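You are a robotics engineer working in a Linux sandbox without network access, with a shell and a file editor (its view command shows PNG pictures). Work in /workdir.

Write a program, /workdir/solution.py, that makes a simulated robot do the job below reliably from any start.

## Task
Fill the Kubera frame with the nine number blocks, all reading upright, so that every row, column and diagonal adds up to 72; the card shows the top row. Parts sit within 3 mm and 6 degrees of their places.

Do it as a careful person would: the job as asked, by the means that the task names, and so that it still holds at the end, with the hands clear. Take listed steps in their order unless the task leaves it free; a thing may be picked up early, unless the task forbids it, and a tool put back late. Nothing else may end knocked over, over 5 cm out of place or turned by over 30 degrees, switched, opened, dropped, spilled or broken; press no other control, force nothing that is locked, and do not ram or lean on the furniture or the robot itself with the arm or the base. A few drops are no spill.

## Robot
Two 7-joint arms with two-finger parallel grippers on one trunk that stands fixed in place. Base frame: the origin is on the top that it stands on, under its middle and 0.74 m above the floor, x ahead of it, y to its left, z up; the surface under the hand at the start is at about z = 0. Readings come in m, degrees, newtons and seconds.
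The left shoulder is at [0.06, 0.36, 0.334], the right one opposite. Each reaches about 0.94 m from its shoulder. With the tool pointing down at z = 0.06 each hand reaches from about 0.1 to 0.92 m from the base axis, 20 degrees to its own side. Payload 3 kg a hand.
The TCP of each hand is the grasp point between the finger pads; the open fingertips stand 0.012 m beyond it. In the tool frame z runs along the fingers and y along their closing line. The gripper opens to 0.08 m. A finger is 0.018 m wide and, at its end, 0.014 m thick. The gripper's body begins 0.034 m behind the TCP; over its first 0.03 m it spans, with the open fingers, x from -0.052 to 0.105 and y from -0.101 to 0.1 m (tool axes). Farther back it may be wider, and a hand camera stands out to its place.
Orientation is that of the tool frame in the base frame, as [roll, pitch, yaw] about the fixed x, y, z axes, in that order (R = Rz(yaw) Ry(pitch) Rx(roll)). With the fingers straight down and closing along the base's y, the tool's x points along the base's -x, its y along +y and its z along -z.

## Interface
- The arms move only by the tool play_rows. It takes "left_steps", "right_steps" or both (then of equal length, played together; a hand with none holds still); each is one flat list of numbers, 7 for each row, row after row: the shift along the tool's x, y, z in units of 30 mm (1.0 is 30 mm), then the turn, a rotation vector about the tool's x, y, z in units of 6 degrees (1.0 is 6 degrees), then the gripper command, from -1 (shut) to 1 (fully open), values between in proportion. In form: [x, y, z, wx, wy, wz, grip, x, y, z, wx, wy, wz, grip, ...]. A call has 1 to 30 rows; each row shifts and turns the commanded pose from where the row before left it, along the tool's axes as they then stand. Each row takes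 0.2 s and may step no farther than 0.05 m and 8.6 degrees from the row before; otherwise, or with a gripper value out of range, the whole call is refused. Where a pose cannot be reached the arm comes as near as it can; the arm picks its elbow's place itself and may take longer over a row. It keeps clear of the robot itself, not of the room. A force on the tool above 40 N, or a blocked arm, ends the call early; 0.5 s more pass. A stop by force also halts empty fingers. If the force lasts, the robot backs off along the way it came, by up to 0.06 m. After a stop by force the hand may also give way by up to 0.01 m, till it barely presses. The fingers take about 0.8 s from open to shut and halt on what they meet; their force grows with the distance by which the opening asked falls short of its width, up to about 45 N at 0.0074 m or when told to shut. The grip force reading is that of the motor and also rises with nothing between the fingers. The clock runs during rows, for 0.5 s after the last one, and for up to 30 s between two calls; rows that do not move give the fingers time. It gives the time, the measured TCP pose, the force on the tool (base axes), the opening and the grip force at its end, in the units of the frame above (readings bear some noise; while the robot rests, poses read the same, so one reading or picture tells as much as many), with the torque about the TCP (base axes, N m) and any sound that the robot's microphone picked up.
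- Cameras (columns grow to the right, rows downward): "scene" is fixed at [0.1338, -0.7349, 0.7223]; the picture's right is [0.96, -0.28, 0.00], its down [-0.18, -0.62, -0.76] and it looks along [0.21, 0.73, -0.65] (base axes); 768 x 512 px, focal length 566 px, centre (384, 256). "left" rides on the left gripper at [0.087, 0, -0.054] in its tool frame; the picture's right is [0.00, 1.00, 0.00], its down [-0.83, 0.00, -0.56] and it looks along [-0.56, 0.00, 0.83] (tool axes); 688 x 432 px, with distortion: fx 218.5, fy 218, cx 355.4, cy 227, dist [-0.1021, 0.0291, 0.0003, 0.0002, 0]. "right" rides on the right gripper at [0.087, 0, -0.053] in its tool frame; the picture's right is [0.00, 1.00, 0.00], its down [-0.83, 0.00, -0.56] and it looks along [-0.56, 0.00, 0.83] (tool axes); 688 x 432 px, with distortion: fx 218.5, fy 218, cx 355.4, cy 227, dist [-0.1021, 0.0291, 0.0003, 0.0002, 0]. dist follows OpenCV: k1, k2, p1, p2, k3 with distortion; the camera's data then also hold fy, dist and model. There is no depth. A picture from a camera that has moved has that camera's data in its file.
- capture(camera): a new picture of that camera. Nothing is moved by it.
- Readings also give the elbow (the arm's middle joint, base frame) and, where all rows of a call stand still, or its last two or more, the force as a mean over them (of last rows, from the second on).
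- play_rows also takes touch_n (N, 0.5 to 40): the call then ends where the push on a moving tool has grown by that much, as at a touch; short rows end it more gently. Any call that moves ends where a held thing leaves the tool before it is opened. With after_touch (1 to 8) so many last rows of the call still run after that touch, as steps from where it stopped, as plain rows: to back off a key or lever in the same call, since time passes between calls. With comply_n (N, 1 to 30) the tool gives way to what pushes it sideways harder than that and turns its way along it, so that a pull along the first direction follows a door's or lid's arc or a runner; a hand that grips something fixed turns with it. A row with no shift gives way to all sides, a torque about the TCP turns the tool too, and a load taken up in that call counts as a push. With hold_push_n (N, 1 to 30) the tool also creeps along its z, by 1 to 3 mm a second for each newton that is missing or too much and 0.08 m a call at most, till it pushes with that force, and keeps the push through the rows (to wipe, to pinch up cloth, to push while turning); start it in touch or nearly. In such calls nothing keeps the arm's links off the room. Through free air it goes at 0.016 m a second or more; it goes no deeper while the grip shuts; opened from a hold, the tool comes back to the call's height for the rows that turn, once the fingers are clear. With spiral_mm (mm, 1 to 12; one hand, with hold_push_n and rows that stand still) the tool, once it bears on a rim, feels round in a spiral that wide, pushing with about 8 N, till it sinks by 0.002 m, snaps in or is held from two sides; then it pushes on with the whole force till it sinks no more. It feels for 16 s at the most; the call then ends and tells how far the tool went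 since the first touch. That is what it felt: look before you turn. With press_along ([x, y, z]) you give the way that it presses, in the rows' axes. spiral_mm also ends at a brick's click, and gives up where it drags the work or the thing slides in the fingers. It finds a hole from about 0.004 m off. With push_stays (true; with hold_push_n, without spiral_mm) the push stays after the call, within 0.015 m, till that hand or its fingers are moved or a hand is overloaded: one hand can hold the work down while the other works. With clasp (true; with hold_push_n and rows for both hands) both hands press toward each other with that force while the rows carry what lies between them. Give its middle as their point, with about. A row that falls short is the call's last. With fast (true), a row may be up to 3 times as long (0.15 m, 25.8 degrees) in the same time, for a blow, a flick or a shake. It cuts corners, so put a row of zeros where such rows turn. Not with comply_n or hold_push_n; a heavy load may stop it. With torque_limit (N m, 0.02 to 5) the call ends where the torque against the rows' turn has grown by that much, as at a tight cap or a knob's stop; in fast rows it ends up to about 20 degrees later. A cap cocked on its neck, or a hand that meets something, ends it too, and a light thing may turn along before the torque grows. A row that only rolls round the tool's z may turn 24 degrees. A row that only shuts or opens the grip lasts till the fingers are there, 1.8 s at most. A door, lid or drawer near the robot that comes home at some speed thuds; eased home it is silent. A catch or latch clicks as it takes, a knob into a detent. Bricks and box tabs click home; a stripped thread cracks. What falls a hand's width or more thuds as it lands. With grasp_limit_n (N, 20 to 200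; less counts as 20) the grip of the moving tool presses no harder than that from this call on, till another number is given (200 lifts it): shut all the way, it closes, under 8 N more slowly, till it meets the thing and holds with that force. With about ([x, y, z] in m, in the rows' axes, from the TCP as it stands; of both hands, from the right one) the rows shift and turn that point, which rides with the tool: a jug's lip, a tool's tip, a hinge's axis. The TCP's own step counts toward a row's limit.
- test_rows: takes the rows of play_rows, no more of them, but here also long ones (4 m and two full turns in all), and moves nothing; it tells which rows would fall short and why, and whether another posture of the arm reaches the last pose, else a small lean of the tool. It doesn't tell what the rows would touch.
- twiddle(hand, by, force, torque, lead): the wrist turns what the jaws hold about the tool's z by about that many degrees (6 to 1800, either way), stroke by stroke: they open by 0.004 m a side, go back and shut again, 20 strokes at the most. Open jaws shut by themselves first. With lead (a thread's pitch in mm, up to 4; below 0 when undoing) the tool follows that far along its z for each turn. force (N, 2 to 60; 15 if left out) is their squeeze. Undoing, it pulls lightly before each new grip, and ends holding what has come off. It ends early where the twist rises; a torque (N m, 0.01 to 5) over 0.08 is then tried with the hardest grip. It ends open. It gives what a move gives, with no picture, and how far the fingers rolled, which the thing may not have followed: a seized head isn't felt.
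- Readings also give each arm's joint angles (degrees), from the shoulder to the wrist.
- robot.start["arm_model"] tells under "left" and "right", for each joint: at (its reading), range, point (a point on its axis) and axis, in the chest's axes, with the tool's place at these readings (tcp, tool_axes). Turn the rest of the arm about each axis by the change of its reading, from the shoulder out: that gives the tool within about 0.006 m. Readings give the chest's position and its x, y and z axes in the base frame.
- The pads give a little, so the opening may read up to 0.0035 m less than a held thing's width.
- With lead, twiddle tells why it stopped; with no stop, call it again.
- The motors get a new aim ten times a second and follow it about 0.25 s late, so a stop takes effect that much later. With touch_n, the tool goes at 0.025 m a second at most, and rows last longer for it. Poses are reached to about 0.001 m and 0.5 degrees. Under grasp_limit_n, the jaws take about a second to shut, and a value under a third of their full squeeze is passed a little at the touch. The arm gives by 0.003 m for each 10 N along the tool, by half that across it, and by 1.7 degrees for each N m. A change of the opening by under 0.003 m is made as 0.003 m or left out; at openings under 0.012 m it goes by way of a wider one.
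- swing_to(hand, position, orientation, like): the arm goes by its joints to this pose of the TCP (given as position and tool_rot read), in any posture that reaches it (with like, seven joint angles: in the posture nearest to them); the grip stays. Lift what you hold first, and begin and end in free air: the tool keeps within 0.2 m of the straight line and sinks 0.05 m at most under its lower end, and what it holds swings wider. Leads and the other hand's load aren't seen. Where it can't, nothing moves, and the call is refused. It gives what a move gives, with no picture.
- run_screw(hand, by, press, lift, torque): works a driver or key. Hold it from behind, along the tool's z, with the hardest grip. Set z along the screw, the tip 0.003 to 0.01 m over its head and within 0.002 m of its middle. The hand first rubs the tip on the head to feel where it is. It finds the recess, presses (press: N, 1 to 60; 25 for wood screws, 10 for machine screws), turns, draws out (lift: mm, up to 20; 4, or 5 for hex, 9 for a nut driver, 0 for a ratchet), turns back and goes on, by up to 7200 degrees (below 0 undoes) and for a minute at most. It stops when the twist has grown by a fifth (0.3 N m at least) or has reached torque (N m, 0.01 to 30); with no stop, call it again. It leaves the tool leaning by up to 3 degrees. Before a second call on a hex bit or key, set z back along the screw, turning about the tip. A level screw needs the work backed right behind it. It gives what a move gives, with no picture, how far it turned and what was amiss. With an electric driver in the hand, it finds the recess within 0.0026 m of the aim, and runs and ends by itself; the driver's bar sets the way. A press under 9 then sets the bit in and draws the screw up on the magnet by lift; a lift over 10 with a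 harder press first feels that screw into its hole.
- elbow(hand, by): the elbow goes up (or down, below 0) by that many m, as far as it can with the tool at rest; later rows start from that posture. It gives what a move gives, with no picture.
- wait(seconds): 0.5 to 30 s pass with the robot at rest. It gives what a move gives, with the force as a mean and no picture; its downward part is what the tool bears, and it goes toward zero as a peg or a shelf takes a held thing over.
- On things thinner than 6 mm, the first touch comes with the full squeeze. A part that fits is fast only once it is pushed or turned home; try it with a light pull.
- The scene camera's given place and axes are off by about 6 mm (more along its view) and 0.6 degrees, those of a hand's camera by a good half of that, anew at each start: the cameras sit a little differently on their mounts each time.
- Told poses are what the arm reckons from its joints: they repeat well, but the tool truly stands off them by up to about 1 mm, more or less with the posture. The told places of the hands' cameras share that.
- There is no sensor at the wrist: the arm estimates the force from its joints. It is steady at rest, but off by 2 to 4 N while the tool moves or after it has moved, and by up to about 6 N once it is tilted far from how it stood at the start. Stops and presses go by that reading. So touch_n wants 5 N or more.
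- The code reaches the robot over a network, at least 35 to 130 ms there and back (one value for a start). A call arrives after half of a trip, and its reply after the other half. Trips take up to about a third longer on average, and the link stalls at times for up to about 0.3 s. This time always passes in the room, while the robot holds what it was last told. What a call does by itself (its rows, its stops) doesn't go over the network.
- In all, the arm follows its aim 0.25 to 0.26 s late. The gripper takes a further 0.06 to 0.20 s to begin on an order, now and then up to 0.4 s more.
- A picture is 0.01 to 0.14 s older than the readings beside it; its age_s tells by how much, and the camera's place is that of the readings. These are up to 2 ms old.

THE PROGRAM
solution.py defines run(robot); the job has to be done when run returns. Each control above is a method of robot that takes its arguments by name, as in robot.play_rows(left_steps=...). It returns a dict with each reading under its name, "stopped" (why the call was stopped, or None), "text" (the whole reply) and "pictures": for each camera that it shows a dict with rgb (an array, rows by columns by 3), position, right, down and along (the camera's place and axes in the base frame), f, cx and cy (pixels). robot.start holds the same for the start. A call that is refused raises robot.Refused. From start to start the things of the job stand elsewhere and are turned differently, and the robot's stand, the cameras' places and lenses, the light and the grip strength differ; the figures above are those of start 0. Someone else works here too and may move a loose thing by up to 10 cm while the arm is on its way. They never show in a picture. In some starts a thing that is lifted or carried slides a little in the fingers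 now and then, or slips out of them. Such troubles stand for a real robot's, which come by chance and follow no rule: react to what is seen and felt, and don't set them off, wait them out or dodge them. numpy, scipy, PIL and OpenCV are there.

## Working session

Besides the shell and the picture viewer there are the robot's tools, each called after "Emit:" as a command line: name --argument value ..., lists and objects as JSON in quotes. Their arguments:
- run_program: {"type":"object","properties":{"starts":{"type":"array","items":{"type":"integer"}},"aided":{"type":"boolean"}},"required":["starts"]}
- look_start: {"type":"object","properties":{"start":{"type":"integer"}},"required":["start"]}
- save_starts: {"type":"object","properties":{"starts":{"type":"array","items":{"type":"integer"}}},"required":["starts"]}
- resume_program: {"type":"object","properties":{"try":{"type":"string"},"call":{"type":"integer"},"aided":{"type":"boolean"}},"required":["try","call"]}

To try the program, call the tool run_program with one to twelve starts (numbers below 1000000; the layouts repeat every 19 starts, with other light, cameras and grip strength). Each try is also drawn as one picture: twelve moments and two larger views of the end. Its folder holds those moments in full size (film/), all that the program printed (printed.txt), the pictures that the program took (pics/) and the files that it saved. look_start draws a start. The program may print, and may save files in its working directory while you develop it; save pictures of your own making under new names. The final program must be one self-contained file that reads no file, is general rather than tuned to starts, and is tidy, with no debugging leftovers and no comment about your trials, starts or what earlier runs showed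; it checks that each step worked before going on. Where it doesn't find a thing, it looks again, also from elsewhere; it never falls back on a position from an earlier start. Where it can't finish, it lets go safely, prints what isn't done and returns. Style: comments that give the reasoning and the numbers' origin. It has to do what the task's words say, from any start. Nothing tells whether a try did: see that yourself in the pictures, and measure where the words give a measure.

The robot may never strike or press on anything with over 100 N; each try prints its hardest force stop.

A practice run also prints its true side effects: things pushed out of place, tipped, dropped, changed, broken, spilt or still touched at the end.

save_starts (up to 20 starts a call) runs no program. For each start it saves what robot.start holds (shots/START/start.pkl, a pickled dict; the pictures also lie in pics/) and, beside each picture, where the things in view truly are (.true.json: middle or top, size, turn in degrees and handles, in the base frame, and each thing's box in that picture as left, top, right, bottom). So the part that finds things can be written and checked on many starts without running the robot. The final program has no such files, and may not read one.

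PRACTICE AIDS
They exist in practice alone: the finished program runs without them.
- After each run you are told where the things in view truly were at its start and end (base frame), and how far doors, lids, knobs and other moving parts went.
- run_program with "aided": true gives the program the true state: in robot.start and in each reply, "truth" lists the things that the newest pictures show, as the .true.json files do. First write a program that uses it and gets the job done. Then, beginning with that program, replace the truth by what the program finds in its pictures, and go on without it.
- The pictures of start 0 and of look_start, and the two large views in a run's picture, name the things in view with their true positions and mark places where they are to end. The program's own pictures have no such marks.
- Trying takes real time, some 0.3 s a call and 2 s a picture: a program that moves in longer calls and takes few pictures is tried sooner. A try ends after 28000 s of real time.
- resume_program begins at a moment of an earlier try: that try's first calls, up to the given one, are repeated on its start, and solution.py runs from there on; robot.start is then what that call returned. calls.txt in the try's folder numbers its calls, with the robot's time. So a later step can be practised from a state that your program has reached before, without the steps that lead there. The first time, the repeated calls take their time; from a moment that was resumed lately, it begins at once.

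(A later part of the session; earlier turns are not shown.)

```bash
cd /workdir; cat dev/p4_job.py
```

```text
# ---------------------------------------------------------------------------------------------
# The job
# ---------------------------------------------------------------------------------------------
# How far the fingertips reach down a block's sides.  DEEP still lets it be seated with the tips
# above the frame.  But fingers cannot open in the 16 mm between seated blocks: SHALLOW keeps the
# tips above the neighbours while the block's foot is ENTRY deep in its pocket.
DEEP, SHALLOW, ENTRY = 0.015, 0.008, 0.003
APPROACH_OPENINGS = (0.058, 0.049)    # roomy, or narrow where other things are close
RELEASE_OPENING = 0.048
HOVER = 0.055                         # from here above the grip the camera sees a block well
CARRY = PROUD + 0.017                 # a carried block's foot above the frame
TOUCH = 8                             # N; the force reading wanders by up to 4 N in motion

Move = namedtuple("Move", "number hand side lean depth direct")


def gripped(move):
    """The block's pose in the tool's axes.  The tool may lean about its closing line, round the
    middle of the pads (8 mm from the tips, which are 18 mm wide)."""
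    lean = np.radians(move.lean)
    pads = -move.depth + 0.008 * np.cos(lean) + 0.009 * abs(np.sin(lean))
    return inverse(turn(z=move.side) @ shift(z=pads) @ DOWN @ turn(y=move.lean) @ shift(z=0.008 - FINGERTIP))


def hover_over(tool):
    """As straight above a grip as the fingers can slide along the block's sides."""
    closing = tool[:3, 1]
    return shift(*HOVER * unit((0, 0, 1) - closing * closing[2])) @ tool


def thinned(poses, count):
    return [poses[index] for index in np.unique(np.linspace(len(poses) - 1, 0, count, False).round().astype(int))]


class Job:
    def __init__(self, robot):
        self.robot = robot
        self.arms = {hand: Arm(robot, hand) for hand in HANDS}
        self.arm = None                   # the arm at work; the other one is parked
        self.frame = self.board = self.card = self.cells = None
        self.loose = {}                   # number: pose, of the blocks seen outside their pockets
        self.seated = set()
        self.failures = Counter()         # how often a Move came to nothing
        start = self.arms["left"]
        self.camera_on_tool = inverse(start.tool) @ start.look().told

    # ----- what is where

    def place_of(self, number, lift=-POCKET_DEPTH):
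        """A block's pose in or over its pocket, with its foot so far above the frame."""
        return self.frame @ shift(*pocket_centre(self.cells[number]), BLOCK_HEIGHT + lift)

    def block_boxes(self, without=None):
        poses = {**self.loose, **{number: self.place_of(number) for number in self.seated}}
        return [block_box(pose) for number, pose in poses.items() if number != without]

    def obstacles(self, without=None):
        boxes = FIXTURES + self.block_boxes(without)
        if self.frame is not None:
            boxes.append(frame_box(self.frame))
        if self.card is not None:
            boxes.append(card_box(self.card))
        return boxes

    def missing(self):
        return set(NUMBERS) - self.seated - set(self.loose)

    def note_blocks(self, view):
        """Bring the blocks' places up to date with a view.  Gives what it read."""
        found = find_blocks(view)
        for number, pose in list(self.loose.items()):
            if number not in found:
                reading = read_number(view, pose)
                if reading and reading.number == number:
                    found[number] = settle(view, reading)
                elif self.in_plain_view(view, pose, number):
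                    del self.loose[number]
        for number, reading in found.items():
            known = self.loose.get(number)
            if self.looks_seated(view, reading):
                self.seated.add(number)
                self.loose.pop(number, None)
            elif known is None or length(reading.pose[:3, 3] - view.eye) < 0.2 or not near(known, reading.pose, 0.015, 12):
                self.seated.discard(number)
                self.loose[number] = reading.pose
        note('blocks', self, found)  #DBG
        return found

    def in_plain_view(self, view, pose, number):
        sight = view.eye - pose[:3, 3]
        return (length(sight) < 0.35 and unit(sight) @ pose[:3, 2] > 0.5
                and view.sees(apply(pose, FACE[::14, ::14]), self.block_boxes(number)).all())

    def looks_seated(self, view, reading):
        """Whether a block is at its place, as far as this view can tell: well across the line of
        sight, but only to some per cent along it."""
        place = self.place_of(reading.number)
        sight, error = place[:3, 3] - view.eye, reading.pose[:3, 3] - place[:3, 3]
        return (length(np.cross(error, unit(sight))) < 0.0015 + 0.006 * length(sight)
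                and near(place, reading.pose, 0.002 + 0.15 * length(sight) ** 2, 6))

    # ----- getting about

    def route(self, arm, start, goal, held=None, number=None):
        """A clear way for the hand, or None.  Detours go up, or toward the middle of the free
        strip between the robot and the card."""
        obstacles = self.obstacles(number) + [GROUND]
        middle = 0.35 if self.card is None else (0.1 + self.card[0, 3]) / 2
        for inward, up in ((0, 0), (0.04, 0), (0, 0.04), (0.08, 0.04), (0.05, 0.12)):
            stops = [shift(np.clip(middle - pose[0, 3], -inward, inward), 0, up) @ pose
                     for pose in (start, goal) if inward or up]
            poses = [pose for leg in zip([start] + stops, stops + [goal]) for pose in arm.sweep(*leg)]
            if all(clearance(arm.boxes(pose, held), obstacles) > 0.002 for pose in poses):
                return poses
        return None

    def travel(self, goal, number=None):
        poses = self.route(self.arm, self.arm.aim, goal, self.arm.held, number)
        if poses is None:
            raise Setback("there is no clear way")
        self.arm.move(poses)

    def park(self, arm):
        """High before its own shoulder, an arm leaves the whole table to the other one.  It rises
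        above the card's top (0.27 m) before it goes there."""
        arm.set_opening(FULL_OPENING)
        goal = shift(0.42, 0.44 * SIDE[arm.hand], 0.66) @ DOWN
        if self.card is None:
            arm.move([shift(z=max(0, 0.38 - arm.aim[2, 3])) @ arm.aim])
        self.arm = arm
        self.travel(goal)
        self.arm = None

    def take_over(self, hand):
        """Let this arm work from now on."""
        if self.arm not in (None, self.arms[hand]):
            self.park(self.arm)
        self.arm = self.arms[hand]
        if not self.arm.calibrated:
            self.calibrate_camera()

    def look_at(self, point, distance, heading=None, leans=(25, 10)):
        """A view of a point from above, or None if the arm at work can get none.  The point is put
        8 degrees above the picture's middle, away from the fingers."""
        arm, choices = self.arm, []
        heading = arm.heading(arm.aim)[0] if heading is None else heading
        for change, lean in itertools.product(range(-180, 180, 30), leans):
            tool = turn(z=heading + change) @ DOWN @ turn(y=lean)
            tool = moved_to(tool, point - apply(tool @ self.camera_on_tool @ turn(x=8), (0, 0, distance)))
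            cost = abs(arm.heading(tool)[0] - heading) / 90 + leans.index(lean) + 2 * arm.strain(tool)
            choices.append((cost, tool))
        for cost, tool in sorted(choices, key=lambda choice: choice[0])[:12]:
            poses = self.route(arm, arm.aim, tool, arm.held) if cost < np.inf else None
            if poses and arm.reaches(thinned(poses, 12)):
                arm.move(poses)
                return arm.look()
        return None

    # ----- looking

    def first_look(self):
        """Find the card, the frame and the board, from well above all of them."""
        self.park(self.arms["right"])
        arm = self.arm = self.arms["left"]
        arm.move([shift(z=max(0, 0.38 - arm.aim[2, 3])) @ arm.aim])
        for x, y, lean in ((0.38, 0, -8), (0.38, -0.08, 20), (0.36, -0.2, -12), (0.36, 0.15, -12),
                           (0.4, 0.15, 20), (0.35, -0.25, 20), (0.46, 0, -15), (0.28, 0, -5)):
            self.travel(shift(x, y, 0.38) @ DOWN @ turn(y=lean))
            view = arm.look()
            if self.cells is None and (card := find_card(view)):
                self.card, self.cells = card[0], magic_square(card[1])
            if self.board is None and (frame := find_frame(view)) is not None:
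                self.frame, self.board = frame, find_board(view, frame)
            note('first', self)  #DBG
            if self.cells and self.board is not None:
                return
        raise Setback("the card's top row or the frame on its board was not found")

    def calibrate_camera(self):
        """The told mount is off by some mm, and a pocket has 0.5 mm of play: view the frame from
        three sides.  If the views disagree, the frame was moved in between."""
        arm = self.arm
        for distance in (0.2, 0.24, 0.18):
            views, frames = [], []
            middle = bearing(self.frame[:3, 3] - arm.shoulder) - 45 * SIDE[arm.hand]
            for change in (100, 0, -100):
                view = self.look_at(self.frame[:3, 3], distance, middle + change * SIDE[arm.hand], (10, 25, 0))
                frame = find_frame(view, self.block_boxes()) if view else None
                if frame is not None:
                    self.frame = frame
                    views.append(view)
                    frames.append((frame, self.block_boxes()))
            if len(views) == 3:
                mount, frame, misfit = calibrate(views, frames)
                note('mount', arm.hand, mount, frame[:3, 3] * 1000, misfit)  #DBG
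                if misfit < 4:
                    arm.mount, arm.calibrated, self.frame = mount, True, frame
                    return
        raise Setback(f"the {arm.hand} camera could not be calibrated on the frame")

    def refind_frame(self):
        for distance, change in ((0.22, 0), (0.3, 60), (0.36, -120)):
            view = self.look_at(self.frame[:3, 3], distance, self.arm.heading(self.arm.aim)[0] + change)
            frame = find_frame(view, self.view_blockers(view)) if view else None
            if frame is not None:
                self.frame, _ = fit_frame(view, level(frame, FRAME_Z), (3, 1.5), FRAME_DOUBT, self.view_blockers(view))
                return view
        raise Setback("the frame is not to be seen")

    def view_blockers(self, view):
        held = self.arm.held
        return self.block_boxes() + ([] if held is None else [block_box(view.tool @ held)])

    def survey(self):
        """Look the board and its surroundings over, until every block's place is known."""
        spots = [(-0.21, 0), (0.21, 0), (0, 0), (0.3, -0.09), (0.3, 0.09), (0.13, -0.13), (0.13, 0.13),
                 (-0.13, 0.13), (-0.13, -0.13), (-0.3, -0.09), (-0.3, 0.09), (-0.42, 0), (0.42, 0)]
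        for hand in sorted(HANDS, key=lambda hand: self.arms[hand] is not self.arm):
            for spot in list(spots):
                if not self.missing():
                    return
                self.take_over(hand)
                view = self.look_at(apply(self.board, (*spot, BLOCK_HEIGHT)), 0.24)
                if view:
                    spots.remove(spot)
                    self.note_blocks(view)

    # ----- choosing a move

    def approach_opening(self, move):
        """The widest opening with which the hand gets down to the block untouched, or None."""
        tool = self.loose[move.number] @ inverse(gripped(move))
        way = hover_over(tool)[:3, 3] - tool[:3, 3]
        obstacles = self.obstacles(move.number) + [GROUND]
        for opening, room in zip(APPROACH_OPENINGS, (0.003, 0.0015)):
            if all(clearance(hand_boxes(shift(*way * part) @ tool, opening), obstacles) > room
                   for part in (0, 0.3, 0.6, 1)):
                return opening
        return None

    def release_lift(self, number, held):
        """The lowest lift in its pocket at which the fingers can let go of the block, or None."""
        obstacles = self.obstacles(number)
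        if clearance([block_box(self.place_of(number, lift)) for lift in (0, CARRY)], self.block_boxes(number)) > 0.002:
            for lift in np.arange(-POCKET_DEPTH, -ENTRY + 0.0012, 0.0005):
                tool = self.place_of(number, lift) @ inverse(held)
                if clearance(hand_boxes(tool, RELEASE_OPENING), obstacles) > 0.0006:
                    return lift
        return None

    def resting_places(self, arm, number, held):
        """Poses on free felt where this grip can set the block down, the handiest first."""
        obstacles, choices = self.obstacles(number), []
        for x, y in itertools.product(centred(17, 0.03), centred(7, 0.03)):
            spot = self.board @ shift(x, y, BLOCK_HEIGHT)
            room = clearance([block_box(spot)], obstacles)
            if room > 0.02:
                # Both arms work most freely about 0.5 m from their shoulders.
                cost = sum(abs(length((spot[:3, 3] - one.shoulder)[:2]) - 0.5) for one in self.arms.values())
                for heading in range(0, 360, 45):
                    pose = spot @ turn(z=heading)
                    choices.append((5 * cost - 40 * min(room, 0.06) + arm.strain(pose @ inverse(held)), pose))
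        for cost, pose in sorted(choices, key=lambda choice: choice[0]):
            boxes = hand_boxes(pose @ inverse(held), APPROACH_OPENINGS[0])
            if cost < np.inf and clearance(boxes, obstacles + [GROUND]) > 0.003:
                yield pose

    def cost(self, move):
        """Corners first and the middle last: then only that one has to pass between neighbours."""
        arm, grip = self.arms[move.hand], inverse(gripped(move))
        tool = self.loose[move.number] @ grip
        cost = 1.5 * self.cells[move.number].count(1) + 2 * (move.depth == SHALLOW) + abs(move.lean) / 12
        cost += 1.2 * (arm is not self.arm) + 3 * self.failures[move]
        cost += max(arm.strain(tool), arm.strain(hover_over(tool)))
        if move.direct:
            return cost + max(arm.strain(self.place_of(move.number, lift) @ grip) for lift in (0, CARRY))
        return cost + 4

    def moves(self):
        """All ways to move a loose block, the best first.  Leaning further than 30 degrees, or
        with the camera low, the hand cannot see and seat a block well: it only sets it down."""
        moves = [Move(*choice) for choice in itertools.product(
            self.loose, HANDS, range(0, 360, 90), (0, 15, 30, 45, -15, -28), (DEEP, SHALLOW), (True, False))]
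        costs = {move: self.cost(move) for move in moves
                 if self.failures[move] < 3 and (0 <= move.lean <= 30 or not move.direct)}
        return sorted((move for move in costs if costs[move] < np.inf), key=costs.get)

    def lifted(self, tool, held):
        """The pose straight above a grip from which the block can be carried off."""
        middle = block_box(tool @ held).pose[2, 3]
        return shift(z=max(0.03, FRAME_Z + CARRY + BLOCK_HEIGHT / 2 - middle)) @ tool

    def rehearse(self, move):
        """Poses along the whole of a move, or None if something is in its way."""
        arm, held = self.arms[move.hand], gripped(move)
        if self.approach_opening(move) is None:
            return None
        if move.direct:
            lift = self.release_lift(move.number, held)
            end = None if lift is None else self.place_of(move.number, lift)
        else:
            end = next(self.resting_places(arm, move.number, held), None)
        if end is None:
            return None
        first, last = self.loose[move.number] @ inverse(held), end @ inverse(held)
        there = self.route(arm, arm.aim, hover_over(first))
        across = self.route(arm, self.lifted(first, held), self.lifted(last, held), held, move.number)
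        if there and across:
            return thinned(there, 12) + [first, self.lifted(first, held)] + thinned(across, 12) + [last]
        return None

    def choose(self):
        """The best move that is clear and in reach, with its arm made ready; None if there is none."""
        for move in self.moves():
            poses = self.rehearse(move)
            if poses and self.arm is not self.arms[move.hand]:
                self.take_over(move.hand)
                poses = self.rehearse(move)
            if poses:
                if self.arm.reaches(poses):
                    return move
                self.failures[move] += 1
        return None

    # ----- handling a block

    def pick(self, move):
        """Grip the block and lift it.  It is looked at afresh, since it may have been moved."""
        arm, number, held = self.arm, move.number, gripped(move)
        expected = self.loose[number]
        self.travel(hover_over(expected @ inverse(held)))
        arm.set_opening(APPROACH_OPENINGS[0])
        if number not in self.note_blocks(arm.look()):
            self.loose.pop(number, None)
        if number not in self.loose or not near(expected, self.loose[number], 0.02, 12):
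            raise Setback(f"block {number} is not where it was")
        opening = self.approach_opening(move)
        if opening is None:
            raise Setback(f"there is no room to grip block {number} that way")
        tool = self.loose[number] @ inverse(held)
        arm.set_opening(opening)
        arm.move([hover_over(tool), tool], 0.005, touch_n=TOUCH)
        del self.loose[number]
        arm.set_opening(0)
        if not arm.grips_block():
            raise Setback(f"the fingers did not close on block {number}")
        arm.held = held
        self.measure_held(arm.look(), number)
        arm.move([self.lifted(tool, held)], 0.015)

    def measure_held(self, view, number):
        """See how the block sits in the fingers.  False if its number cannot be read."""
        arm = self.arm
        for slide in ((0, 0), (0, 0.005), (0.006, 0), (-0.006, 0), (0, 0.01)):
            reading = read_number(view, view.tool @ shift(slide[0], 0, slide[1]) @ arm.held)
            if reading and reading.number == number:
                note('held', self, view, reading)  #DBG
                arm.held = inverse(view.tool) @ reading.pose
                return True
        return False

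    def measure_at_pocket(self, number):
        """Measure the held block and the frame in one picture, so that the camera's errors cancel.
        False if the frame is not where it was."""
        view = self.arm.look()
        if not self.measure_held(view, number):
            raise Setback(f"block {number} cannot be read in the fingers")
        frame, share = fit_frame(view, level(self.frame, FRAME_Z), (5, 3, 1.5), FRAME_DOUBT, self.view_blockers(view))
        note('frame', frame[:3, 3] * 1000, rotation_vector(turn(z=90) @ frame), share)  #DBG
        if share > 0.55:
            self.frame = frame
        return share > 0.55

    def line_up(self, number, offset):
        """Bring the block's foot to 1.5 mm above its pocket.  The joints stick by some tenths of a
        mm, differently after a sideways step, so each correction ends in a plain descent."""
        arm = self.arm
        goal = self.place_of(number, 0.0015) @ shift(*offset) @ inverse(arm.held)
        aim = goal
        for _ in range(4):
            if not arm.play([shift(z=0.004) @ aim, aim], 0.002, touch_n=TOUCH) or not arm.grips_block():
                raise Setback(f"block {number} did not get down to the frame")
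            error = inverse(goal @ arm.held) @ arm.tool @ arm.held
            sideways = apply(error, (0, 0, -BLOCK_HEIGHT))[:2]
            note('lineup', sideways * 1000, rotation_vector(error))  #DBG
            if np.abs(sideways).max() < 0.0003 and abs(rotation_vector(error)[2]) < 0.4:
                return
            miss = inverse(arm.tool) @ goal
            aim = aim @ shift(*miss[:3, 3] * 0.8) @ turn(*rotation_vector(miss) * 0.8)

    def foot_lift(self):
        return (inverse(self.frame) @ self.arm.tool @ self.arm.held)[2, 3] - BLOCK_HEIGHT

    def insert(self, number):
        """Carry the held block to its pocket, feed it in and let go."""
        arm = self.arm
        for _ in range(3):
            self.travel(self.place_of(number, CARRY) @ inverse(arm.held))
            if self.measure_at_pocket(number):
                if self.release_lift(number, arm.held) is None:
                    raise Setback(f"block {number} cannot be seated from this grip")
                arm.move([self.place_of(number, lift) @ inverse(arm.held) for lift in (CARRY - 0.005, 0.006)],
                         0.005, touch_n=TOUCH)
                if self.measure_at_pocket(number):
                    break
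                arm.move([self.lifted(arm.aim, arm.held)], 0.015)
            self.refind_frame()
        else:
            raise Setback("the frame could not be measured")

        # If the foot lands on the rim, try again a little to each side.
        for offset in ((0, 0), (0.7, 0), (-0.7, 0), (0, 0.7), (0, -0.7), (0.8, 0.8), (-0.8, -0.8), (0.8, -0.8), (-0.8, 0.8)):
            self.line_up(number, np.multiply(offset, 0.001))
            above, unloaded = arm.aim, arm.force[2]
            arm.play([shift(z=-0.0025 - self.foot_lift()) @ above], 0.001, touch_n=6)
            note('entry', self.foot_lift() * 1000, arm.force, unloaded)  #DBG
            if self.foot_lift() < -0.0015 and arm.force[2] - unloaded < 6:
                break
            arm.move([shift(z=0.0045) @ above], 0.003)
            self.measure_at_pocket(number)
        else:
            raise Setback(f"block {number} does not enter its pocket")
        lift = self.release_lift(number, arm.held)
        if lift is not None and lift < self.foot_lift() - 0.0005:
            arm.play([shift(z=lift - self.foot_lift()) @ arm.aim], 0.002, touch_n=TOUCH)
        note('release', lift, self.foot_lift() * 1000, arm.force)  #DBG
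        self.let_go(RELEASE_OPENING, 0.032)
        self.seated.add(number)

    def let_go(self, opening, rise):
        arm = self.arm
        arm.set_opening(opening)
        arm.held = None
        way = hover_over(arm.aim)[:3, 3] - arm.aim[:3, 3]
        arm.move([shift(*way * rise / HOVER) @ arm.aim], 0.012)

    def press(self, number):
        """Press the block down with the shut fingers, as the card asks, and feel its height."""
        arm = self.arm
        arm.set_opening(0)
        top = self.place_of(number)[:3, 3]
        tips = [apply(arm.aim, (x, 0, FINGERTIP)) for x in (-0.009, 0.009)]
        contact = np.mean(tips, 0) if slant(-arm.aim[:3, 2]) < 5 else min(tips, key=lambda tip: tip[2])
        tool = shift(*(top - contact)) @ arm.aim
        arm.play([shift(z=0.014) @ tool, shift(z=0.002) @ tool], 0.004, touch_n=TOUCH)
        arm.play([shift(z=-0.0018) @ tool], 0.001, touch_n=12)
        height = arm.tool[2, 3] - tool[2, 3]
        note('press', height * 1000, arm.force)  #DBG
        arm.move([shift(z=0.045) @ tool], 0.02)
        view = arm.look()
        reading = read_number(view, self.place_of(number))
        note('seated', self, number, reading)  #DBG
        if not (height < 0.0015 and reading and reading.number == number and self.looks_seated(view, reading)):
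            self.seated.discard(number)
            raise Setback(f"block {number} is not seated")

    def set_down(self, number):
        """Put the held block on free felt."""
        arm = self.arm
        for pose in itertools.islice(self.resting_places(arm, number, arm.held), 25):
            tool = pose @ inverse(arm.held)
            poses = self.route(arm, arm.aim, self.lifted(tool, arm.held), arm.held)
            if poses and arm.reaches(thinned(poses, 20) + [tool]):
                arm.move(poses)
                arm.move([shift(z=0.008) @ tool], 0.005, touch_n=TOUCH)
                arm.play([shift(z=-0.001) @ tool], 0.0015, touch_n=6)
                self.let_go(APPROACH_OPENINGS[0], HOVER)
                self.loose[number] = pose
                return
        raise Setback(f"there is no free place for block {number}")

    def recover(self, number):
        """After a setback: get the hand up and empty."""
        arm = self.arm
        arm.aim = arm.tool
        if arm.held is not None and arm.grips_block():
            arm.move([self.lifted(arm.aim, arm.held)], 0.015)
            self.set_down(number)
            return
        arm.held = None
        if arm.grip == -1 and arm.opening > 0.005:
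            arm.set_opening(min(FULL_OPENING, arm.opening + 0.008))
        arm.move([shift(z=max(0.01, 0.11 - arm.aim[2, 3])) @ arm.aim], 0.015)
        arm.set_opening(APPROACH_OPENINGS[0])

    # ----- the whole

    def confirm(self):
        """A last look at the frame: keep as seated only what reads right in its pocket."""
        unseen = set(self.seated)
        view = self.refind_frame()
        for change in (90, -90, 0):
            for number in list(unseen) if view else ():
                reading = read_number(view, self.place_of(number))
                note('seated', self, number, reading)  #DBG
                if reading and reading.number == number and self.looks_seated(view, reading):
                    unseen.remove(number)
            if not unseen:
                break
            view = self.look_at(self.frame[:3, 3], 0.2, self.arm.heading(self.arm.aim)[0] + change)
        self.seated -= unseen
        return len(self.seated) == len(NUMBERS)

    def work(self):
        self.first_look()
        self.take_over("left")
        for _ in range(40):
            move = None
            try:
                if self.missing():
                    self.survey()
                if not self.loose and self.confirm():
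                    return
                move = self.choose()
                note('MOVE', move)  #DBG
                if move is None:
                    return
                self.pick(move)
                if move.direct:
                    self.insert(move.number)
                    self.press(move.number)
                else:
                    self.set_down(move.number)
            except Setback as setback:
                print(f"Setback: {setback}.")
                note('SETBACK', setback)  #DBG
                self.failures[move] += 0.5
                self.recover(move and move.number)


def run(robot):
    robot = Recorder(robot)  #DBG
    job = Job(robot)
    try:
        job.work()
        job.park(job.arm)
    except (Setback, robot.Refused) as trouble:
        print(f"Cannot go on: {trouble}.")
    undone = sorted(set(NUMBERS) - job.seated)
    print(f"Not done: blocks {undone} are not in their pockets." if undone else "The square is complete.")
```

```bash
cd /workdir; ls runs/ | tail; ls runs/007_start0 ; grep -v '^    ' runs/007_start0/dbg.txt | cut -c1-220
```

```text
002_start18
004_start0
005_start0
006_start0
006_start19
006_start38
007_start0
007_start13
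calls.txt
dbg.txt
film
film.png
pics
printed.txt
rec.pkl
solution.py
  #1 pic
  #6 pic
  first [506.48 -84.65 -87.93] [320.56 -83.17 -89.98] None True
  #8 pic
  first [506.48 -84.65 -87.93] [324.17 -82.36 -90.00] [336.63 -86.01 90.00] True
  #11 pic
  #14 pic
  #17 pic
  mount left [-2.91 -1.15 5.93 0.10 0.03 0.06 0.39] [323.38 -85.02 33.00] 1.483
  #20 pic
  blocks 21:0.99,e2 23:0.99,e0 24:0.99,e1,T14 25:1.00,e1 26:1.00,e1 27:1.00,e0 missing [20, 22, 28]
  #23 pic
  blocks 20:1.00,e0,T12 21:0.99,e1 22:1.00,e0 23:0.99,e0 25:0.99,e1 26:1.00,e1 27:0.99,e1 28:1.00,e0 missing []
MOVE Move(number=23, hand='left', side=90, lean=0, depth=0.015, direct=True)
  #27 pic
  blocks 21:0.96,e3 23:0.99,e0 25:0.99,e1 27:1.00,e0 missing []
  #31 pic
  held 23 0.884 [-2.29 -0.16 -3.08] change [-2.29 -0.16 -0.08] [-1.35 -0.91 -1.60]
  #34 pic
  held 23 0.968 [-0.76 -0.32 -4.62] change [1.53 -0.16 -1.54] [0.95 1.04 1.35]
  frame [323.24 -84.95 33.32] [-0.01 0.11 0.15] 0.983
  #36 pic
  held 23 0.970 [-0.69 -0.12 -4.80] change [0.07 0.20 -0.18] [-0.02 -0.02 0.15]
  frame [323.29 -85.27 33.51] [-0.03 0.04 0.07] 0.995
  lineup [-0.21 0.25] [0.23 0.08 0.02]
  #38 NOTE stopped in row 4 (left hand): the force on the tool changed by as much as was asked; the commanded pose now lies on the row's line, as far along as the tool got
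  entry -0.576 [0.00 1.20 0.90] 0.500
  #40 pic
  held 23 0.967 [-0.92 -0.18 -4.44] change [-0.23 -0.05 0.36] [-0.02 0.03 -0.16]
  frame [323.45 -85.01 33.25] [-0.04 0.03 0.12] 0.980
  lineup [-0.12 0.08] [-0.40 -0.18 0.13]
  #42 NOTE stopped in row 5 (left hand): the force on the tool changed by as much as was asked; the commanded pose now lies on the row's line, as far along as the tool got
  entry -0.978 [-0.40 1.20 1.70] 0.300
  #44 pic
  held 23 0.970 [-0.78 -0.38 -4.35] change [0.14 -0.20 0.09] [-0.09 0.13 -0.06]
  frame [323.49 -85.13 33.25] [-0.03 0.07 0.14] 0.990
  lineup [0.06 -0.07] [0.06 0.17 0.17]
  entry -2.399 [-1.50 0.80 0.10] -0.300
  release -0.012 -11.599 [-1.90 -0.30 -0.30]
  press -0.153 [-0.70 2.60 2.00]
  #54 pic
  seated 23 23 0.992 [-0.37 0.07 0.16] [0.22 0.69 -0.08]
MOVE Move(number=27, hand='left', side=0, lean=0, depth=0.015, direct=True)
  #58 pic
  blocks 24:0.99,e1,T13 25:0.91,e2 27:1.00,e1 missing []
SETBACK the fingers did not close on block 27
  #66 pic
  blocks 21:0.99,e2 23S:0.99,e1 24:0.99,e1,T14 25:1.00,e2 27:1.00,e1 missing []
MOVE Move(number=21, hand='left', side=90, lean=0, depth=0.015, direct=True)
  #69 pic
  blocks 20:1.00,e1,T12 21:0.99,e1 22:1.00,e1 25:0.99,e4 26:1.00,e1 missing []
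  #73 pic
  held 21 0.927 [0.19 -0.48 -2.79] change [0.19 -0.48 0.21] [-0.16 -0.36 -0.17]
  #76 pic
  held 21 0.946 [0.72 -0.02 -2.90] change [0.53 0.46 -0.11] [0.01 0.19 -0.00]
  frame [323.34 -85.21 33.02] [-0.07 0.01 -0.04] 0.949
  #78 pic
  held 21 0.944 [0.83 -0.30 -3.09] change [0.10 -0.27 -0.19] [-0.01 0.02 0.21]
  frame [323.11 -85.19 33.38] [0.01 0.04 0.00] 0.953
  lineup [0.01 0.10] [-0.16 -0.08 -0.24]
  entry -1.231 [2.00 0.30 3.60] -0.200
  #82 pic
  held 21 0.945 [0.73 -0.12 -3.05] change [-0.10 0.18 0.04] [-0.08 -0.03 -0.23]
  frame [323.04 -85.09 33.43] [-0.07 0.01 -0.01] 0.929
  lineup [-0.05 0.49] [-0.05 0.14 0.00]
  lineup [-0.10 -0.31] [-0.05 0.04 0.10]
  lineup [0.35 0.42] [0.45 -0.06 0.01]
  lineup [-0.30 -0.21] [-0.05 0.04 0.00]
  #87 NOTE stopped in row 5 (left hand): the force on the tool changed by as much as was asked; the commanded pose now lies on the row's line, as far along as the tool got
  entry -1.540 [0.10 -1.00 1.60] 0.500
  #88 NOTE stopped in row 3 (left hand): the force on the tool changed by as much as was asked; the commanded pose now lies on the row's line, as far along as the tool got
  release -0.012 -1.440 [-0.10 -0.40 1.60]
  press -0.390 [-1.50 0.50 1.60]
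  #95 pic
  seated 21 21 0.993 [0.02 0.60 -0.63] [0.44 0.43 0.18]
MOVE Move(number=27, hand='left', side=270, lean=0, depth=0.015, direct=True)
  #99 pic
  blocks 21S:0.99,e2 25:1.00,e2 27:0.99,e1 missing []
  #102 pic
  held 27 0.993 [1.66 0.73 -4.60] change [1.66 0.73 -1.60] [-0.11 0.20 -0.24]
  #105 pic
  held 27 0.859 [6.88 -0.02 -7.43] change [5.22 -0.75 -2.83] [0.40 1.74 -0.29]
  frame [323.46 -85.31 33.53] [0.09 0.02 0.06] 0.922
  #107 pic
SETBACK block 27 cannot be read in the fingers
  #112 NOTE stopped in row 7 (left hand): the force on the tool changed by as much as was asked; the commanded pose now lies on the row's line, as far along as the tool got
MOVE Move(number=27, hand='left', side=90, lean=0, depth=0.015, direct=True)
  #117 pic
  blocks 21S:0.99,e2 24:0.99,e1,T13 27:1.00,e1 missing []
  #120 pic
  held 27 0.957 [0.82 0.28 -4.68] change [0.82 0.28 -1.68] [-0.22 -0.11 -0.11]
  #123 pic
  held 27 0.984 [-0.44 -0.48 -4.36] change [-1.26 -0.77 0.33] [0.11 0.15 0.27]
  frame [323.20 -85.20 33.52] [-0.01 0.08 0.08] 0.957
  #125 pic
  held 27 0.987 [-0.37 -0.54 -4.36] change [0.07 -0.06 -0.00] [0.13 -0.02 -0.04]
  frame [323.15 -85.26 33.57] [-0.03 0.05 0.02] 0.968
  lineup [0.24 0.18] [0.12 -0.36 -0.05]
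  entry -3.021 [-1.20 0.50 -0.50] -0.800
  release -0.012 -11.420 [-1.30 0.10 1.20]
  press -0.480 [0.40 0.30 1.20]
  #135 pic
  seated 27 27 0.996 [-0.23 -0.09 -0.06] [-0.30 0.34 0.20]
MOVE Move(number=25, hand='left', side=0, lean=15, depth=0.015, direct=True)
  #139 pic
  blocks 25:1.00,e0 missing []
  #142 pic
  held 25 0.970 [1.90 1.00 -2.00] change [0.62 1.00 -1.23] [0.61 0.03 0.31]
  #145 pic
  held 25 0.971 [1.43 0.75 -2.03] change [-0.47 -0.25 -0.02] [-0.23 0.66 -0.14]
  frame [323.37 -85.10 33.44] [0.03 0.07 -0.01] 0.932
  #147 pic
  held 25 0.970 [1.46 0.59 -1.91] change [0.04 -0.17 0.12] [0.06 0.03 0.08]
  frame [323.32 -84.89 33.73] [0.06 0.06 0.05] 0.879
  lineup [-0.30 0.60] [-0.07 0.16 -0.10]
  lineup [-0.10 -0.30] [-0.07 0.16 -0.10]
  entry -3.017 [-0.40 0.10 -0.40] -0.300
  release -0.012 -11.717 [-0.50 0.10 0.20]
  press -0.381 [-1.30 1.60 3.50]
  #158 pic
  seated 25 25 0.997 [0.17 -0.17 -0.01] [-0.96 0.45 -0.29]
MOVE Move(number=26, hand='left', side=90, lean=0, depth=0.015, direct=True)
  #162 pic
  blocks 22:1.00,e1 26:1.00,e1 28:0.99,e2 missing []
  #165 pic
  held 26 0.961 [1.29 0.84 -4.40] change [1.29 0.84 -1.40] [-0.05 0.13 -0.39]
  #168 pic
  held 26 0.993 [0.19 0.04 -4.07] change [-1.10 -0.80 0.32] [0.08 -0.33 0.24]
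  frame [323.49 -85.06 33.33] [-0.08 0.08 0.08] 0.906
  #170 pic
  held 26 0.994 [0.76 -0.46 -3.99] change [0.57 -0.50 0.08] [-0.00 -0.07 -0.01]
  frame [323.05 -85.03 33.31] [-0.10 0.08 0.03] 0.963
  lineup [0.26 0.62] [-0.04 0.08 0.23]
  lineup [0.05 -0.48] [-0.04 0.09 -0.27]
  lineup [0.26 0.27] [0.06 0.08 0.23]
  entry -2.637 [-0.60 0.20 1.00] 0.000
  release -0.012 -11.439 [-1.20 -0.30 -0.20]
  press -0.230 [-1.70 2.10 4.90]
  #182 pic
  seated 26 26 0.995 [-0.17 0.55 -0.08] [0.25 0.54 0.34]
MOVE Move(number=20, hand='left', side=0, lean=0, depth=0.015, direct=True)
  #186 pic
  blocks 20:0.99,e1,T12 22:1.00,e1 missing []
  #189 pic
  held 20 0.967 [-0.24 -0.56 -2.69] change [-0.24 -0.56 0.31] [0.03 -0.36 0.10]
  #192 pic
  held 20 0.895 [-0.58 1.00 -2.93] change [-0.34 1.56 -0.25] [0.03 0.10 0.18]
  frame [323.44 -84.83 33.51] [0.07 0.06 0.02] 0.921
  #194 pic
  held 20 0.893 [-0.47 0.86 -2.77] change [0.11 -0.14 0.16] [0.09 -0.01 0.03]
  frame [323.57 -84.63 33.61] [0.02 0.07 -0.03] 0.944
  lineup [-0.39 0.02] [-0.17 0.16 -0.09]
  lineup [-0.09 0.02] [-0.17 0.16 -0.09]
  entry -1.458 [-0.80 -0.30 -0.40] -1.200
  #199 pic
  held 20 0.904 [-0.62 0.75 -2.89] change [-0.15 -0.11 -0.12] [-0.05 -0.04 -0.00]
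  frame [323.28 -84.74 33.69] [0.04 0.06 -0.03] 0.981
  lineup [-0.33 0.82] [-0.14 0.13 -0.09]
  lineup [0.07 -0.38] [-0.14 0.13 -0.09]
  lineup [-0.18 0.26] [0.36 0.03 -0.09]
  entry -2.537 [-0.20 0.20 -1.00] -1.000
  release -0.012 -11.737 [-0.40 -0.10 0.00]
  press -0.532 [-1.00 0.60 1.90]
  #211 pic
  seated 20 20 0.994 [0.18 0.32 -0.36] [-0.37 -0.19 -0.04]
MOVE Move(number=22, hand='left', side=270, lean=0, depth=0.015, direct=True)
  #215 pic
  blocks 22:1.00,e1 missing []
  #218 pic
  held 22 0.973 [2.61 -0.15 -4.11] change [2.61 -0.15 -1.11] [0.26 0.87 -0.56]
  #221 pic
  held 22 0.880 [7.47 -0.13 -6.25] change [4.86 0.02 -2.14] [0.03 1.31 -0.39]
  frame [323.65 -85.08 33.43] [0.10 -0.06 0.03] 0.905
  #223 pic
  held 22 0.869 [6.61 -0.01 -5.98] change [-0.86 0.12 0.27] [-0.06 -0.14 -0.11]
  frame [323.87 -85.14 33.40] [-0.04 0.03 0.04] 0.937
  #224 NOTE stopped in row 3 (left hand): the force on the tool changed by as much as was asked; the commanded pose now lies on the row's line, as far along as the tool got
SETBACK block 22 did not get down to the frame
  #229 NOTE stopped in row 5 (left hand): the force on the tool changed by as much as was asked; the commanded pose now lies on the row's line, as far along as the tool got
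MOVE Move(number=22, hand='left', side=90, lean=0, depth=0.015, direct=True)
  #234 pic
  blocks 22:0.99,e1 27S:0.99,e2 28:0.98,e2 missing []
  #237 pic
  #240 pic
  held 22 0.987 [-0.90 -0.31 -4.18] change [-0.90 -0.31 -1.18] [-0.08 -0.40 0.02]
  frame [323.45 -85.27 33.31] [-0.15 -0.05 -0.10] 0.938
  #242 pic
  held 22 0.988 [-0.71 -0.09 -4.25] change [0.19 0.22 -0.07] [-0.02 -0.04 0.02]
  frame [323.27 -84.93 33.39] [-0.07 -0.05 0.03] 0.948
  lineup [0.25 -0.47] [0.11 -0.15 0.03]
  lineup [0.00 -0.05] [-0.29 -0.05 0.03]
  entry -2.093 [1.40 -0.30 -0.10] -0.300
  #246 NOTE stopped in row 5 (left hand): the force on the tool changed by as much as was asked; the commanded pose now lies on the row's line, as far along as the tool got
  release -0.012 -11.292 [-0.50 -0.60 1.20]
  press -0.136 [-1.70 1.40 5.30]
  #253 pic
  seated 22 22 0.994 [0.68 0.26 0.11] [0.43 0.16 0.18]
MOVE Move(number=28, hand='left', side=0, lean=0, depth=0.015, direct=True)
  #257 pic
  blocks 23S:0.98,e2 28:1.00,e1 missing []
  #260 pic
  held 28 0.995 [0.73 -0.16 -3.52] change [0.73 -0.16 -0.52] [0.24 -0.19 0.47]
  #263 pic
  held 28 0.959 [1.31 0.75 -3.87] change [0.57 0.91 -0.35] [-0.12 0.08 0.04]
  frame [323.58 -84.86 33.38] [-0.04 0.08 -0.07] 0.928
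  #265 pic
  held 28 0.960 [1.15 0.64 -3.49] change [-0.16 -0.12 0.38] [0.11 -0.09 -0.07]
  frame [323.66 -84.82 33.30] [0.05 0.08 -0.02] 0.938
  lineup [0.16 -0.15] [-0.27 -0.08 -0.22]
  entry -2.355 [-1.20 -0.10 -0.70] -0.500
  release -0.012 -11.455 [-1.10 -0.10 2.10]
  press -0.149 [-1.60 1.30 3.40]
  #275 pic
  seated 28 28 0.995 [0.39 0.11 0.27] [-0.69 -0.40 -0.21]
MOVE Move(number=24, hand='left', side=90, lean=15, depth=0.008, direct=True)
  #279 pic
  blocks 24:0.99,e0,T13 missing []
  #282 pic
  held 24 0.873 [-2.73 -0.29 6.65] change [-2.19 -0.29 0.66] [-0.46 -1.74 -0.03]
  #286 pic
  held 24 0.931 [-2.62 -0.34 5.87] change [0.11 -0.05 -0.78] [0.79 1.01 0.70]
  frame [323.91 -84.90 33.11] [0.05 -0.05 -0.14] 0.882
  #288 pic
  held 24 0.918 [-2.65 -0.02 6.15] change [-0.04 0.32 0.28] [0.06 -0.17 0.02]
  frame [323.68 -84.93 33.32] [-0.04 -0.02 -0.14] 0.848
  lineup [0.16 -0.25] [0.15 -0.36 0.23]
  entry -1.353 [-0.70 0.80 2.60] 0.900
  #292 pic
  held 24 0.920 [-2.83 -0.32 6.04] change [-0.18 -0.29 -0.10] [0.02 0.10 0.05]
  frame [323.86 -85.27 33.28] [-0.03 -0.02 -0.20] 0.844
  lineup [0.01 -0.02] [0.14 0.10 0.32]
  entry -1.662 [-1.20 0.00 1.40] -0.300
  release -0.003 -1.961 [0.10 0.40 4.40]
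  press -0.270 [-3.80 2.00 6.10]
  #302 pic
  seated 24 24 0.990 [-0.14 0.64 0.16] [-0.18 0.07 0.34]
  #305 pic
  #308 pic
  seated 20 20 0.985 [-0.30 0.09 -0.19] [-0.04 1.76 0.25]
  seated 21 21 0.995 [0.24 -0.98 -1.60] [-0.29 -0.56 0.02]
  seated 22 22 0.997 [0.17 -0.40 0.83] [0.26 -0.14 0.22]
  seated 23 23 0.994 [-0.24 -0.19 2.10] [1.25 -0.73 -0.52]
  seated 24 24 0.995 [-0.11 0.52 -0.44] [-2.04 -2.70 -0.08]
  seated 25 25 0.996 [-0.20 -0.00 -1.16] [-0.20 -1.43 -0.43]
  seated 26 26 0.996 [-0.26 -0.24 0.36] [-2.41 0.85 -0.16]
  seated 27 27 0.993 [-0.39 -0.35 0.17] [0.25 0.95 0.16]
  seated 28 28 0.997 [-0.13 0.29 2.42] [2.82 -1.76 0.17]
```

```bash
cd /workdir; grep -E '#(28|29|30|32|37|38|39|41|42|59|60|61|62|63|100|101|103|104|106|108|109|216|217|219|220|222|224) ' runs/007_start0/dbg.txt | cut -c1-220; ls runs/007_start0/pics | head -100 | tr '\n' ' '
```

```text
    #28  l t 49.600 [0.3708, -0.2221, 0.0895] 0.049 [-0.4, 1.2, -1.1] [29, 46, 37, 100, -36, 47, -140]
    #29  l t 52.600 [0.3708, -0.223, 0.0359] 0.049 [-0.8, 0.7, -0.1] [32, 51, 34, 98, -39, 43, -138]
    #30  l t 54.100 [0.3707, -0.2228, 0.0354] 0.040 [-0.1, 0.6, -0.4] [32, 51, 34, 98, -39, 43, -138]
    #32  l t 55.800 [0.3707, -0.2228, 0.0951] 0.040 [0.1, 1.4, -0.9] [29, 45, 38, 100, -35, 48, -139]
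    #37  l t 66.200 [0.2657, -0.0281, 0.0598] 0.040 [-0.5, 0.6, 0.5] [57, 16, 4, 148, -5, 15, 66]
    #38  l t 67.700 [0.2656, -0.0287, 0.0582] 0.040 [0.0, 1.2, 0.9] [57, 17, 4, 148, -5, 15, 66]
  #38 NOTE stopped in row 4 (left hand): the force on the tool changed by as much as was asked; the commanded pose now lies on the row's line, as far along as the tool got
    #39  l t 68.900 [0.2657, -0.0285, 0.0647] 0.040 [-0.8, 0.7, -0.5] [56, 16, 6, 148, -3, 16, 64]
    #41  l t 70.500 [0.2657, -0.0285, 0.0607] 0.040 [-0.6, 0.3, 0.3] [56, 16, 5, 148, -4, 15, 64]
    #42  l t 72.000 [0.2658, -0.0284, 0.0579] 0.040 [-0.4, 1.2, 1.7] [56, 17, 5, 148, -4, 15, 64]
  #42 NOTE stopped in row 5 (left hand): the force on the tool changed by as much as was asked; the commanded pose now lies on the row's line, as far along as the tool got
    #59  l t 93.700 [0.3579, -0.2952, 0.091] 0.049 [0.4, -0.2, -0.3] [58, 48, 9, 84, -9, 49, 46]
    #60  l t 96.800 [0.3601, -0.2947, 0.0362] 0.049 [0.3, 0.3, -0.6] [59, 54, 9, 82, -10, 45, 46]
    #61  l t 98.000 [0.36, -0.2947, 0.0362] 0.000 [0.3, 0.3, -0.6] [59, 54, 9, 82, -10, 45, 46]
    #62  l t 99.600 [0.3595, -0.2943, 0.1105] 0.000 [-2.2, -1.6, 0.0] [58, 46, 10, 84, -9, 51, 46]
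    #63  l t 101.000 [0.3595, -0.2945, 0.1104] 0.058 [-1.9, -1.5, 0.1] [58, 46, 10, 84, -9, 51, 46]
    #100  l t 160.300 [0.3467, -0.2419, 0.0355] 0.058 [0.0, 0.0, 1.1] [43, 48, 24, 97, -28, 40, -31]
    #101  l t 162.000 [0.3467, -0.2423, 0.0355] 0.040 [-0.3, 1.3, 0.8] [43, 49, 24, 97, -28, 40, -31]
    #103  l t 163.600 [0.346, -0.2418, 0.0947] 0.040 [0.5, -0.9, 0.1] [41, 42, 27, 99, -25, 45, -32]
    #104  l t 166.400 [0.3775, -0.0271, 0.0933] 0.040 [-0.7, 0.6, -0.8] [4, 25, 43, 135, -33, 31, -106]
    #106  l t 168.600 [0.3736, -0.0285, 0.062] 0.040 [-1.4, 1.2, 0.9] [7, 30, 39, 134, -37, 28, -104]
    #108  l t 169.900 [0.3736, -0.0278, 0.0925] 0.040 [-0.3, -0.1, -1.2] [3, 25, 44, 135, -32, 31, -108]
    #216  l t 339.600 [0.4181, 0.1366, 0.0366] 0.058 [0.3, 0.3, 0.4] [27, 19, 4, 150, -8, 11, 30]
    #217  l t 340.600 [0.4181, 0.1366, 0.0367] 0.040 [-0.3, -0.1, 0.1] [27, 19, 4, 150, -8, 11, 30]
    #219  l t 342.200 [0.4178, 0.1365, 0.0953] 0.040 [-1.0, -0.7, -1.1] [24, 8, 7, 152, -4, 20, 27]
    #220  l t 347.600 [0.3208, -0.0277, 0.0954] 0.040 [0.7, 0.3, 0.1] [14, 18, 38, 143, -24, 25, -108]
    #222  l t 349.800 [0.3161, -0.028, 0.0634] 0.040 [-0.2, -0.3, 0.6] [17, 23, 34, 141, -29, 23, -105]
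    #224  l t 351.500 [0.3179, -0.0282, 0.0603] 0.040 [-0.1, -0.6, 1.6] [18, 24, 33, 141, -30, 23, -104]
  #224 NOTE stopped in row 3 (left hand): the force on the tool changed by as much as was asked; the commanded pose now lies on the row's line, as far along as the tool got
000_left.json 000_left.png 000_right.json 000_right.png 000_scene.json 000_scene.png 001_left.json 001_left.png 007_left.json 007_left.png 010_left.json 010_left.png 013_left.json 013_left.png 017_left.json 017_left.png 020_left.json 020_left.png 024_left.json 024_left.png 028_left.json 028_left.png 033_left.json 033_left.png 038_left.json 038_left.png 043_left.json 043_left.png 045_left.json 045_left.png 050_left.json 050_left.png 055_left.json 055_left.png 067_left.json 067_left.png 072_left.json 072_left.png 082_left.json 082_left.png 086_left.json 086_left.png 091_left.json 091_left.png 095_left.json 095_left.png 097_left.json 097_left.png 102_left.json 102_left.png 117_left.json 117_left.png 121_left.json 121_left.png 125_left.json 125_left.png 128_left.json 128_left.png 130_left.json 130_left.png 142_left.json 142_left.png 146_left.json 146_left.png 149_left.json 149_left.png 152_left.json 152_left.png 163_left.json 163_left.png 167_left.json 167_left.png 171_left.json 171_left.png 174_left.json 174_left.png 176_left.json 176_left.png 188_left.json 188_left.png 193_left.json 193_left.png 196_left.json 196_left.png 199_left.json 199_left.png 202_left.json 202_left.png 215_left.json 215_left.png 219_left.json 219_left.png 222_left.json 222_left.png 226_left.json 226_left.png 228_left.json 228_left.png 233_left.json 233_left.png 
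```

```bash
cd /workdir; grep -v '^    ' runs/007_start13/dbg.txt | grep -v 'pic$' | cut -c1-200 | grep -vE '^  (frame|lineup|seated)' | head -130
```

```text
  first [514.78 -130.06 -88.28] [328.91 -180.69 -89.89] None True
  first [514.78 -130.06 -88.28] [326.78 -179.74 -89.81] [337.45 -175.98 90.00] True
  mount left [-3.99 -2.74 -5.63 -0.05 -0.22 -0.04 0.18] [324.16 -185.11 33.00] 1.951
  blocks 23:0.99,e2 25:1.00,e1 27:0.99,e2,T5 missing [20, 21, 22, 24, 26, 28]
  blocks 20:0.99,e1 21:0.99,e1 22:1.00,e1 26:0.99,e1 28:0.99,e1,T17 missing [24]
  blocks 20:0.99,e2 21:0.99,e2 22:1.00,e2 23:0.99,e3 25:1.00,e2 26:1.00,e2 27:0.99,e2 28:0.99,e9,T18 missing [24]
  blocks 21:0.99,e1 22:0.99,e1 26:0.99,e1 28:0.98,e6,T17 missing [24]
  blocks 20:0.99,e1 21:1.00,e2 22:1.00,e1 26:0.95,e1 28:0.99,e1,T17 missing [24]
  blocks 20:1.00,e1 21:0.99,e1 22:1.00,e1 26:0.99,e1 28:0.98,e7,T17 missing [24]
  blocks 20:1.00,e0 21:0.99,e0 22:0.99,e0 23:0.98,e2 25:1.00,e1 26:0.99,e0 27:0.99,e1 28:0.99,e4,T18 missing [24]
  blocks 20:0.98,e2 22:0.99,e2 24:0.98,e2,T18 25:1.00,e2 26:0.99,e1 missing []
MOVE Move(number=21, hand='left', side=0, lean=0, depth=0.015, direct=True)
  blocks 20:1.00,e1 21:0.99,e1 22:1.00,e1 26:0.99,e1 missing []
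  held 21 0.973 [0.51 1.21 -3.96] change [0.51 1.21 -0.96] [0.56 0.28 0.38]
  held 21 0.934 [0.41 1.16 -4.12] change [-0.11 -0.05 -0.16] [-0.38 0.20 0.03]
  held 21 0.935 [-0.15 0.76 -3.67] change [-0.56 -0.40 0.45] [-0.14 -0.02 0.02]
  entry -2.478 [1.60 0.70 1.00] 0.200
  release -0.012 -11.779 [0.30 0.90 1.70]
  press -0.049 [1.30 1.20 3.20]
MOVE Move(number=25, hand='left', side=0, lean=0, depth=0.015, direct=True)
  blocks 23:0.99,e1 25:1.00,e1 26:0.95,e1 missing []
  held 25 0.980 [0.41 0.26 -3.65] change [0.41 0.26 -0.65] [-0.01 0.32 0.47]
  held 25 0.975 [-0.73 0.87 -3.56] change [-1.14 0.61 0.09] [0.20 -0.32 0.05]
  held 25 0.974 [-0.56 1.38 -3.64] change [0.17 0.51 -0.07] [0.07 -0.03 -0.11]
  entry -1.742 [0.70 1.10 -0.70] -0.900
  release -0.012 -11.742 [-0.50 0.80 -0.70]
  press -0.076 [0.40 1.60 2.90]
MOVE Move(number=26, hand='left', side=90, lean=0, depth=0.015, direct=True)
  blocks 20:0.94,e0 26:0.99,e0 missing []
  held 26 0.974 [0.57 0.45 -4.10] change [0.57 0.45 -1.10] [-0.32 0.58 -0.05]
  held 26 0.992 [-1.80 0.09 -2.85] change [-2.37 -0.36 1.24] [-0.03 -0.02 -0.15]
  held 26 0.992 [-1.86 0.25 -3.45] change [-0.06 0.16 -0.60] [0.11 -0.10 0.02]
  entry -2.633 [2.00 1.30 0.40] -0.300
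  #105 NOTE stopped in row 5 (left hand): the force on the tool changed by as much as was asked; the commanded pose now lies on the row's line, as far along as the tool got
  release -0.012 -11.332 [1.40 0.90 0.90]
  press 0.310 [-0.80 3.00 6.30]
MOVE Move(number=22, hand='left', side=90, lean=0, depth=0.015, direct=True)
  blocks 22:1.00,e2 missing []
  held 22 0.994 [0.31 -0.53 -3.04] change [0.31 -0.53 -0.04] [0.11 0.42 -0.14]
  held 22 0.987 [0.13 -0.09 -2.68] change [-0.18 0.44 0.36] [-0.15 -0.00 0.19]
  held 22 0.988 [0.35 -0.19 -3.05] change [0.22 -0.11 -0.36] [0.23 0.01 -0.13]
  entry -2.834 [1.40 -0.20 1.60] 1.300
  release -0.012 -11.333 [1.40 1.40 0.20]
  press 0.122 [-0.20 2.10 2.90]
MOVE Move(number=20, hand='left', side=0, lean=0, depth=0.015, direct=True)
  blocks 20:0.99,e0 22S:0.96,e1 missing []
  held 20 0.889 [0.05 0.38 -4.10] change [0.05 0.38 -1.10] [-0.68 0.33 0.13]
  held 20 0.955 [-1.09 0.90 -4.25] change [-1.15 0.51 -0.15] [0.83 0.14 0.17]
  held 20 0.949 [-1.04 1.01 -4.37] change [0.05 0.11 -0.12] [-0.02 -0.00 -0.02]
  entry -2.109 [0.50 2.20 0.30] 0.800
  release -0.012 -11.510 [-0.70 -0.40 3.50]
  press -0.290 [1.70 0.70 4.30]
  mount right [1.96 -0.31 -1.49 -0.08 0.09 0.01 -0.02] [322.11 -185.33 33.00] 0.678
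MOVE Move(number=23, hand='right', side=90, lean=0, depth=0.015, direct=True)
  blocks 23:0.98,e1 27:0.99,e1 missing []
  held 23 0.977 [0.08 0.76 -3.90] change [0.08 0.76 -0.90] [-0.33 0.45 -0.23]
SETBACK block 23 cannot be read in the fingers
  #182 NOTE stopped in row 7 (right hand): the force on the tool changed by as much as was asked; the commanded pose now lies on the row's line, as far along as the tool got
MOVE Move(number=23, hand='right', side=270, lean=0, depth=0.015, direct=True)
  blocks 23:0.91,e0 missing []
SETBACK block 23 cannot be read in the fingers
MOVE Move(number=23, hand='left', side=90, lean=0, depth=0.015, direct=True)
  blocks 22S:0.99,e1 23:0.99,e0 missing []
  held 23 0.937 [0.61 0.16 -3.03] change [0.61 0.16 -0.03] [-0.01 -0.10 0.44]
  held 23 0.968 [-1.02 -0.04 -2.60] change [-1.63 -0.19 0.43] [-0.14 0.14 -0.33]
  held 23 0.972 [-0.82 -0.31 -2.91] change [0.20 -0.27 -0.31] [0.04 -0.01 -0.00]
  entry -2.475 [2.50 0.00 2.10] 0.700
  release -0.012 -11.474 [4.20 1.40 0.70]
  press 0.306 [0.50 3.70 6.90]
MOVE Move(number=28, hand='left', side=0, lean=0, depth=0.015, direct=True)
  blocks 28:1.00,e1,T17 missing []
  held 28 0.980 [0.08 1.00 -4.35] change [0.08 1.00 -1.35] [0.24 0.63 0.29]
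  held 28 0.973 [-0.47 0.90 -4.73] change [-0.55 -0.10 -0.37] [-0.05 0.08 0.00]
  held 28 0.972 [-0.46 1.23 -4.71] change [0.01 0.33 0.02] [-0.04 0.01 -0.06]
  entry -2.614 [1.70 1.50 0.90] -0.100
  release -0.012 -11.413 [1.20 0.80 1.30]
  press 0.371 [1.70 2.60 6.60]
MOVE Move(number=27, hand='right', side=180, lean=0, depth=0.008, direct=True)
  blocks 27:0.95,e1 missing []
  held 27 0.957 [1.19 0.57 3.26] change [1.19 0.57 -0.74] [-0.04 0.30 -0.07]
  held 27 0.983 [1.16 0.42 3.35] change [-0.03 -0.15 0.08] [-0.15 -0.34 -0.10]
  held 27 0.984 [1.15 0.74 3.20] change [-0.01 0.32 -0.14] [0.02 -0.07 -0.07]
  entry -2.835 [0.50 0.80 -0.30] -0.500
  release -0.002 -2.835 [0.50 0.80 -0.30]
  press -0.040 [-1.00 -0.40 3.50]
  #276 test left hand would fall short: row 11, 12, 13, 14, 15, 16, 17 (row 11: the arm would meet the other arm; short by 0.074 m and 14.0 degrees; another posture of the arm reaches the last pose)
  #277 test left hand would fall short: row 11, 12, 13, 14, 15, 16 (row 11: the arm would meet the other arm; short by 0.079 m and 15.0 degrees; another posture of the arm reaches the last pose)
MOVE None
```

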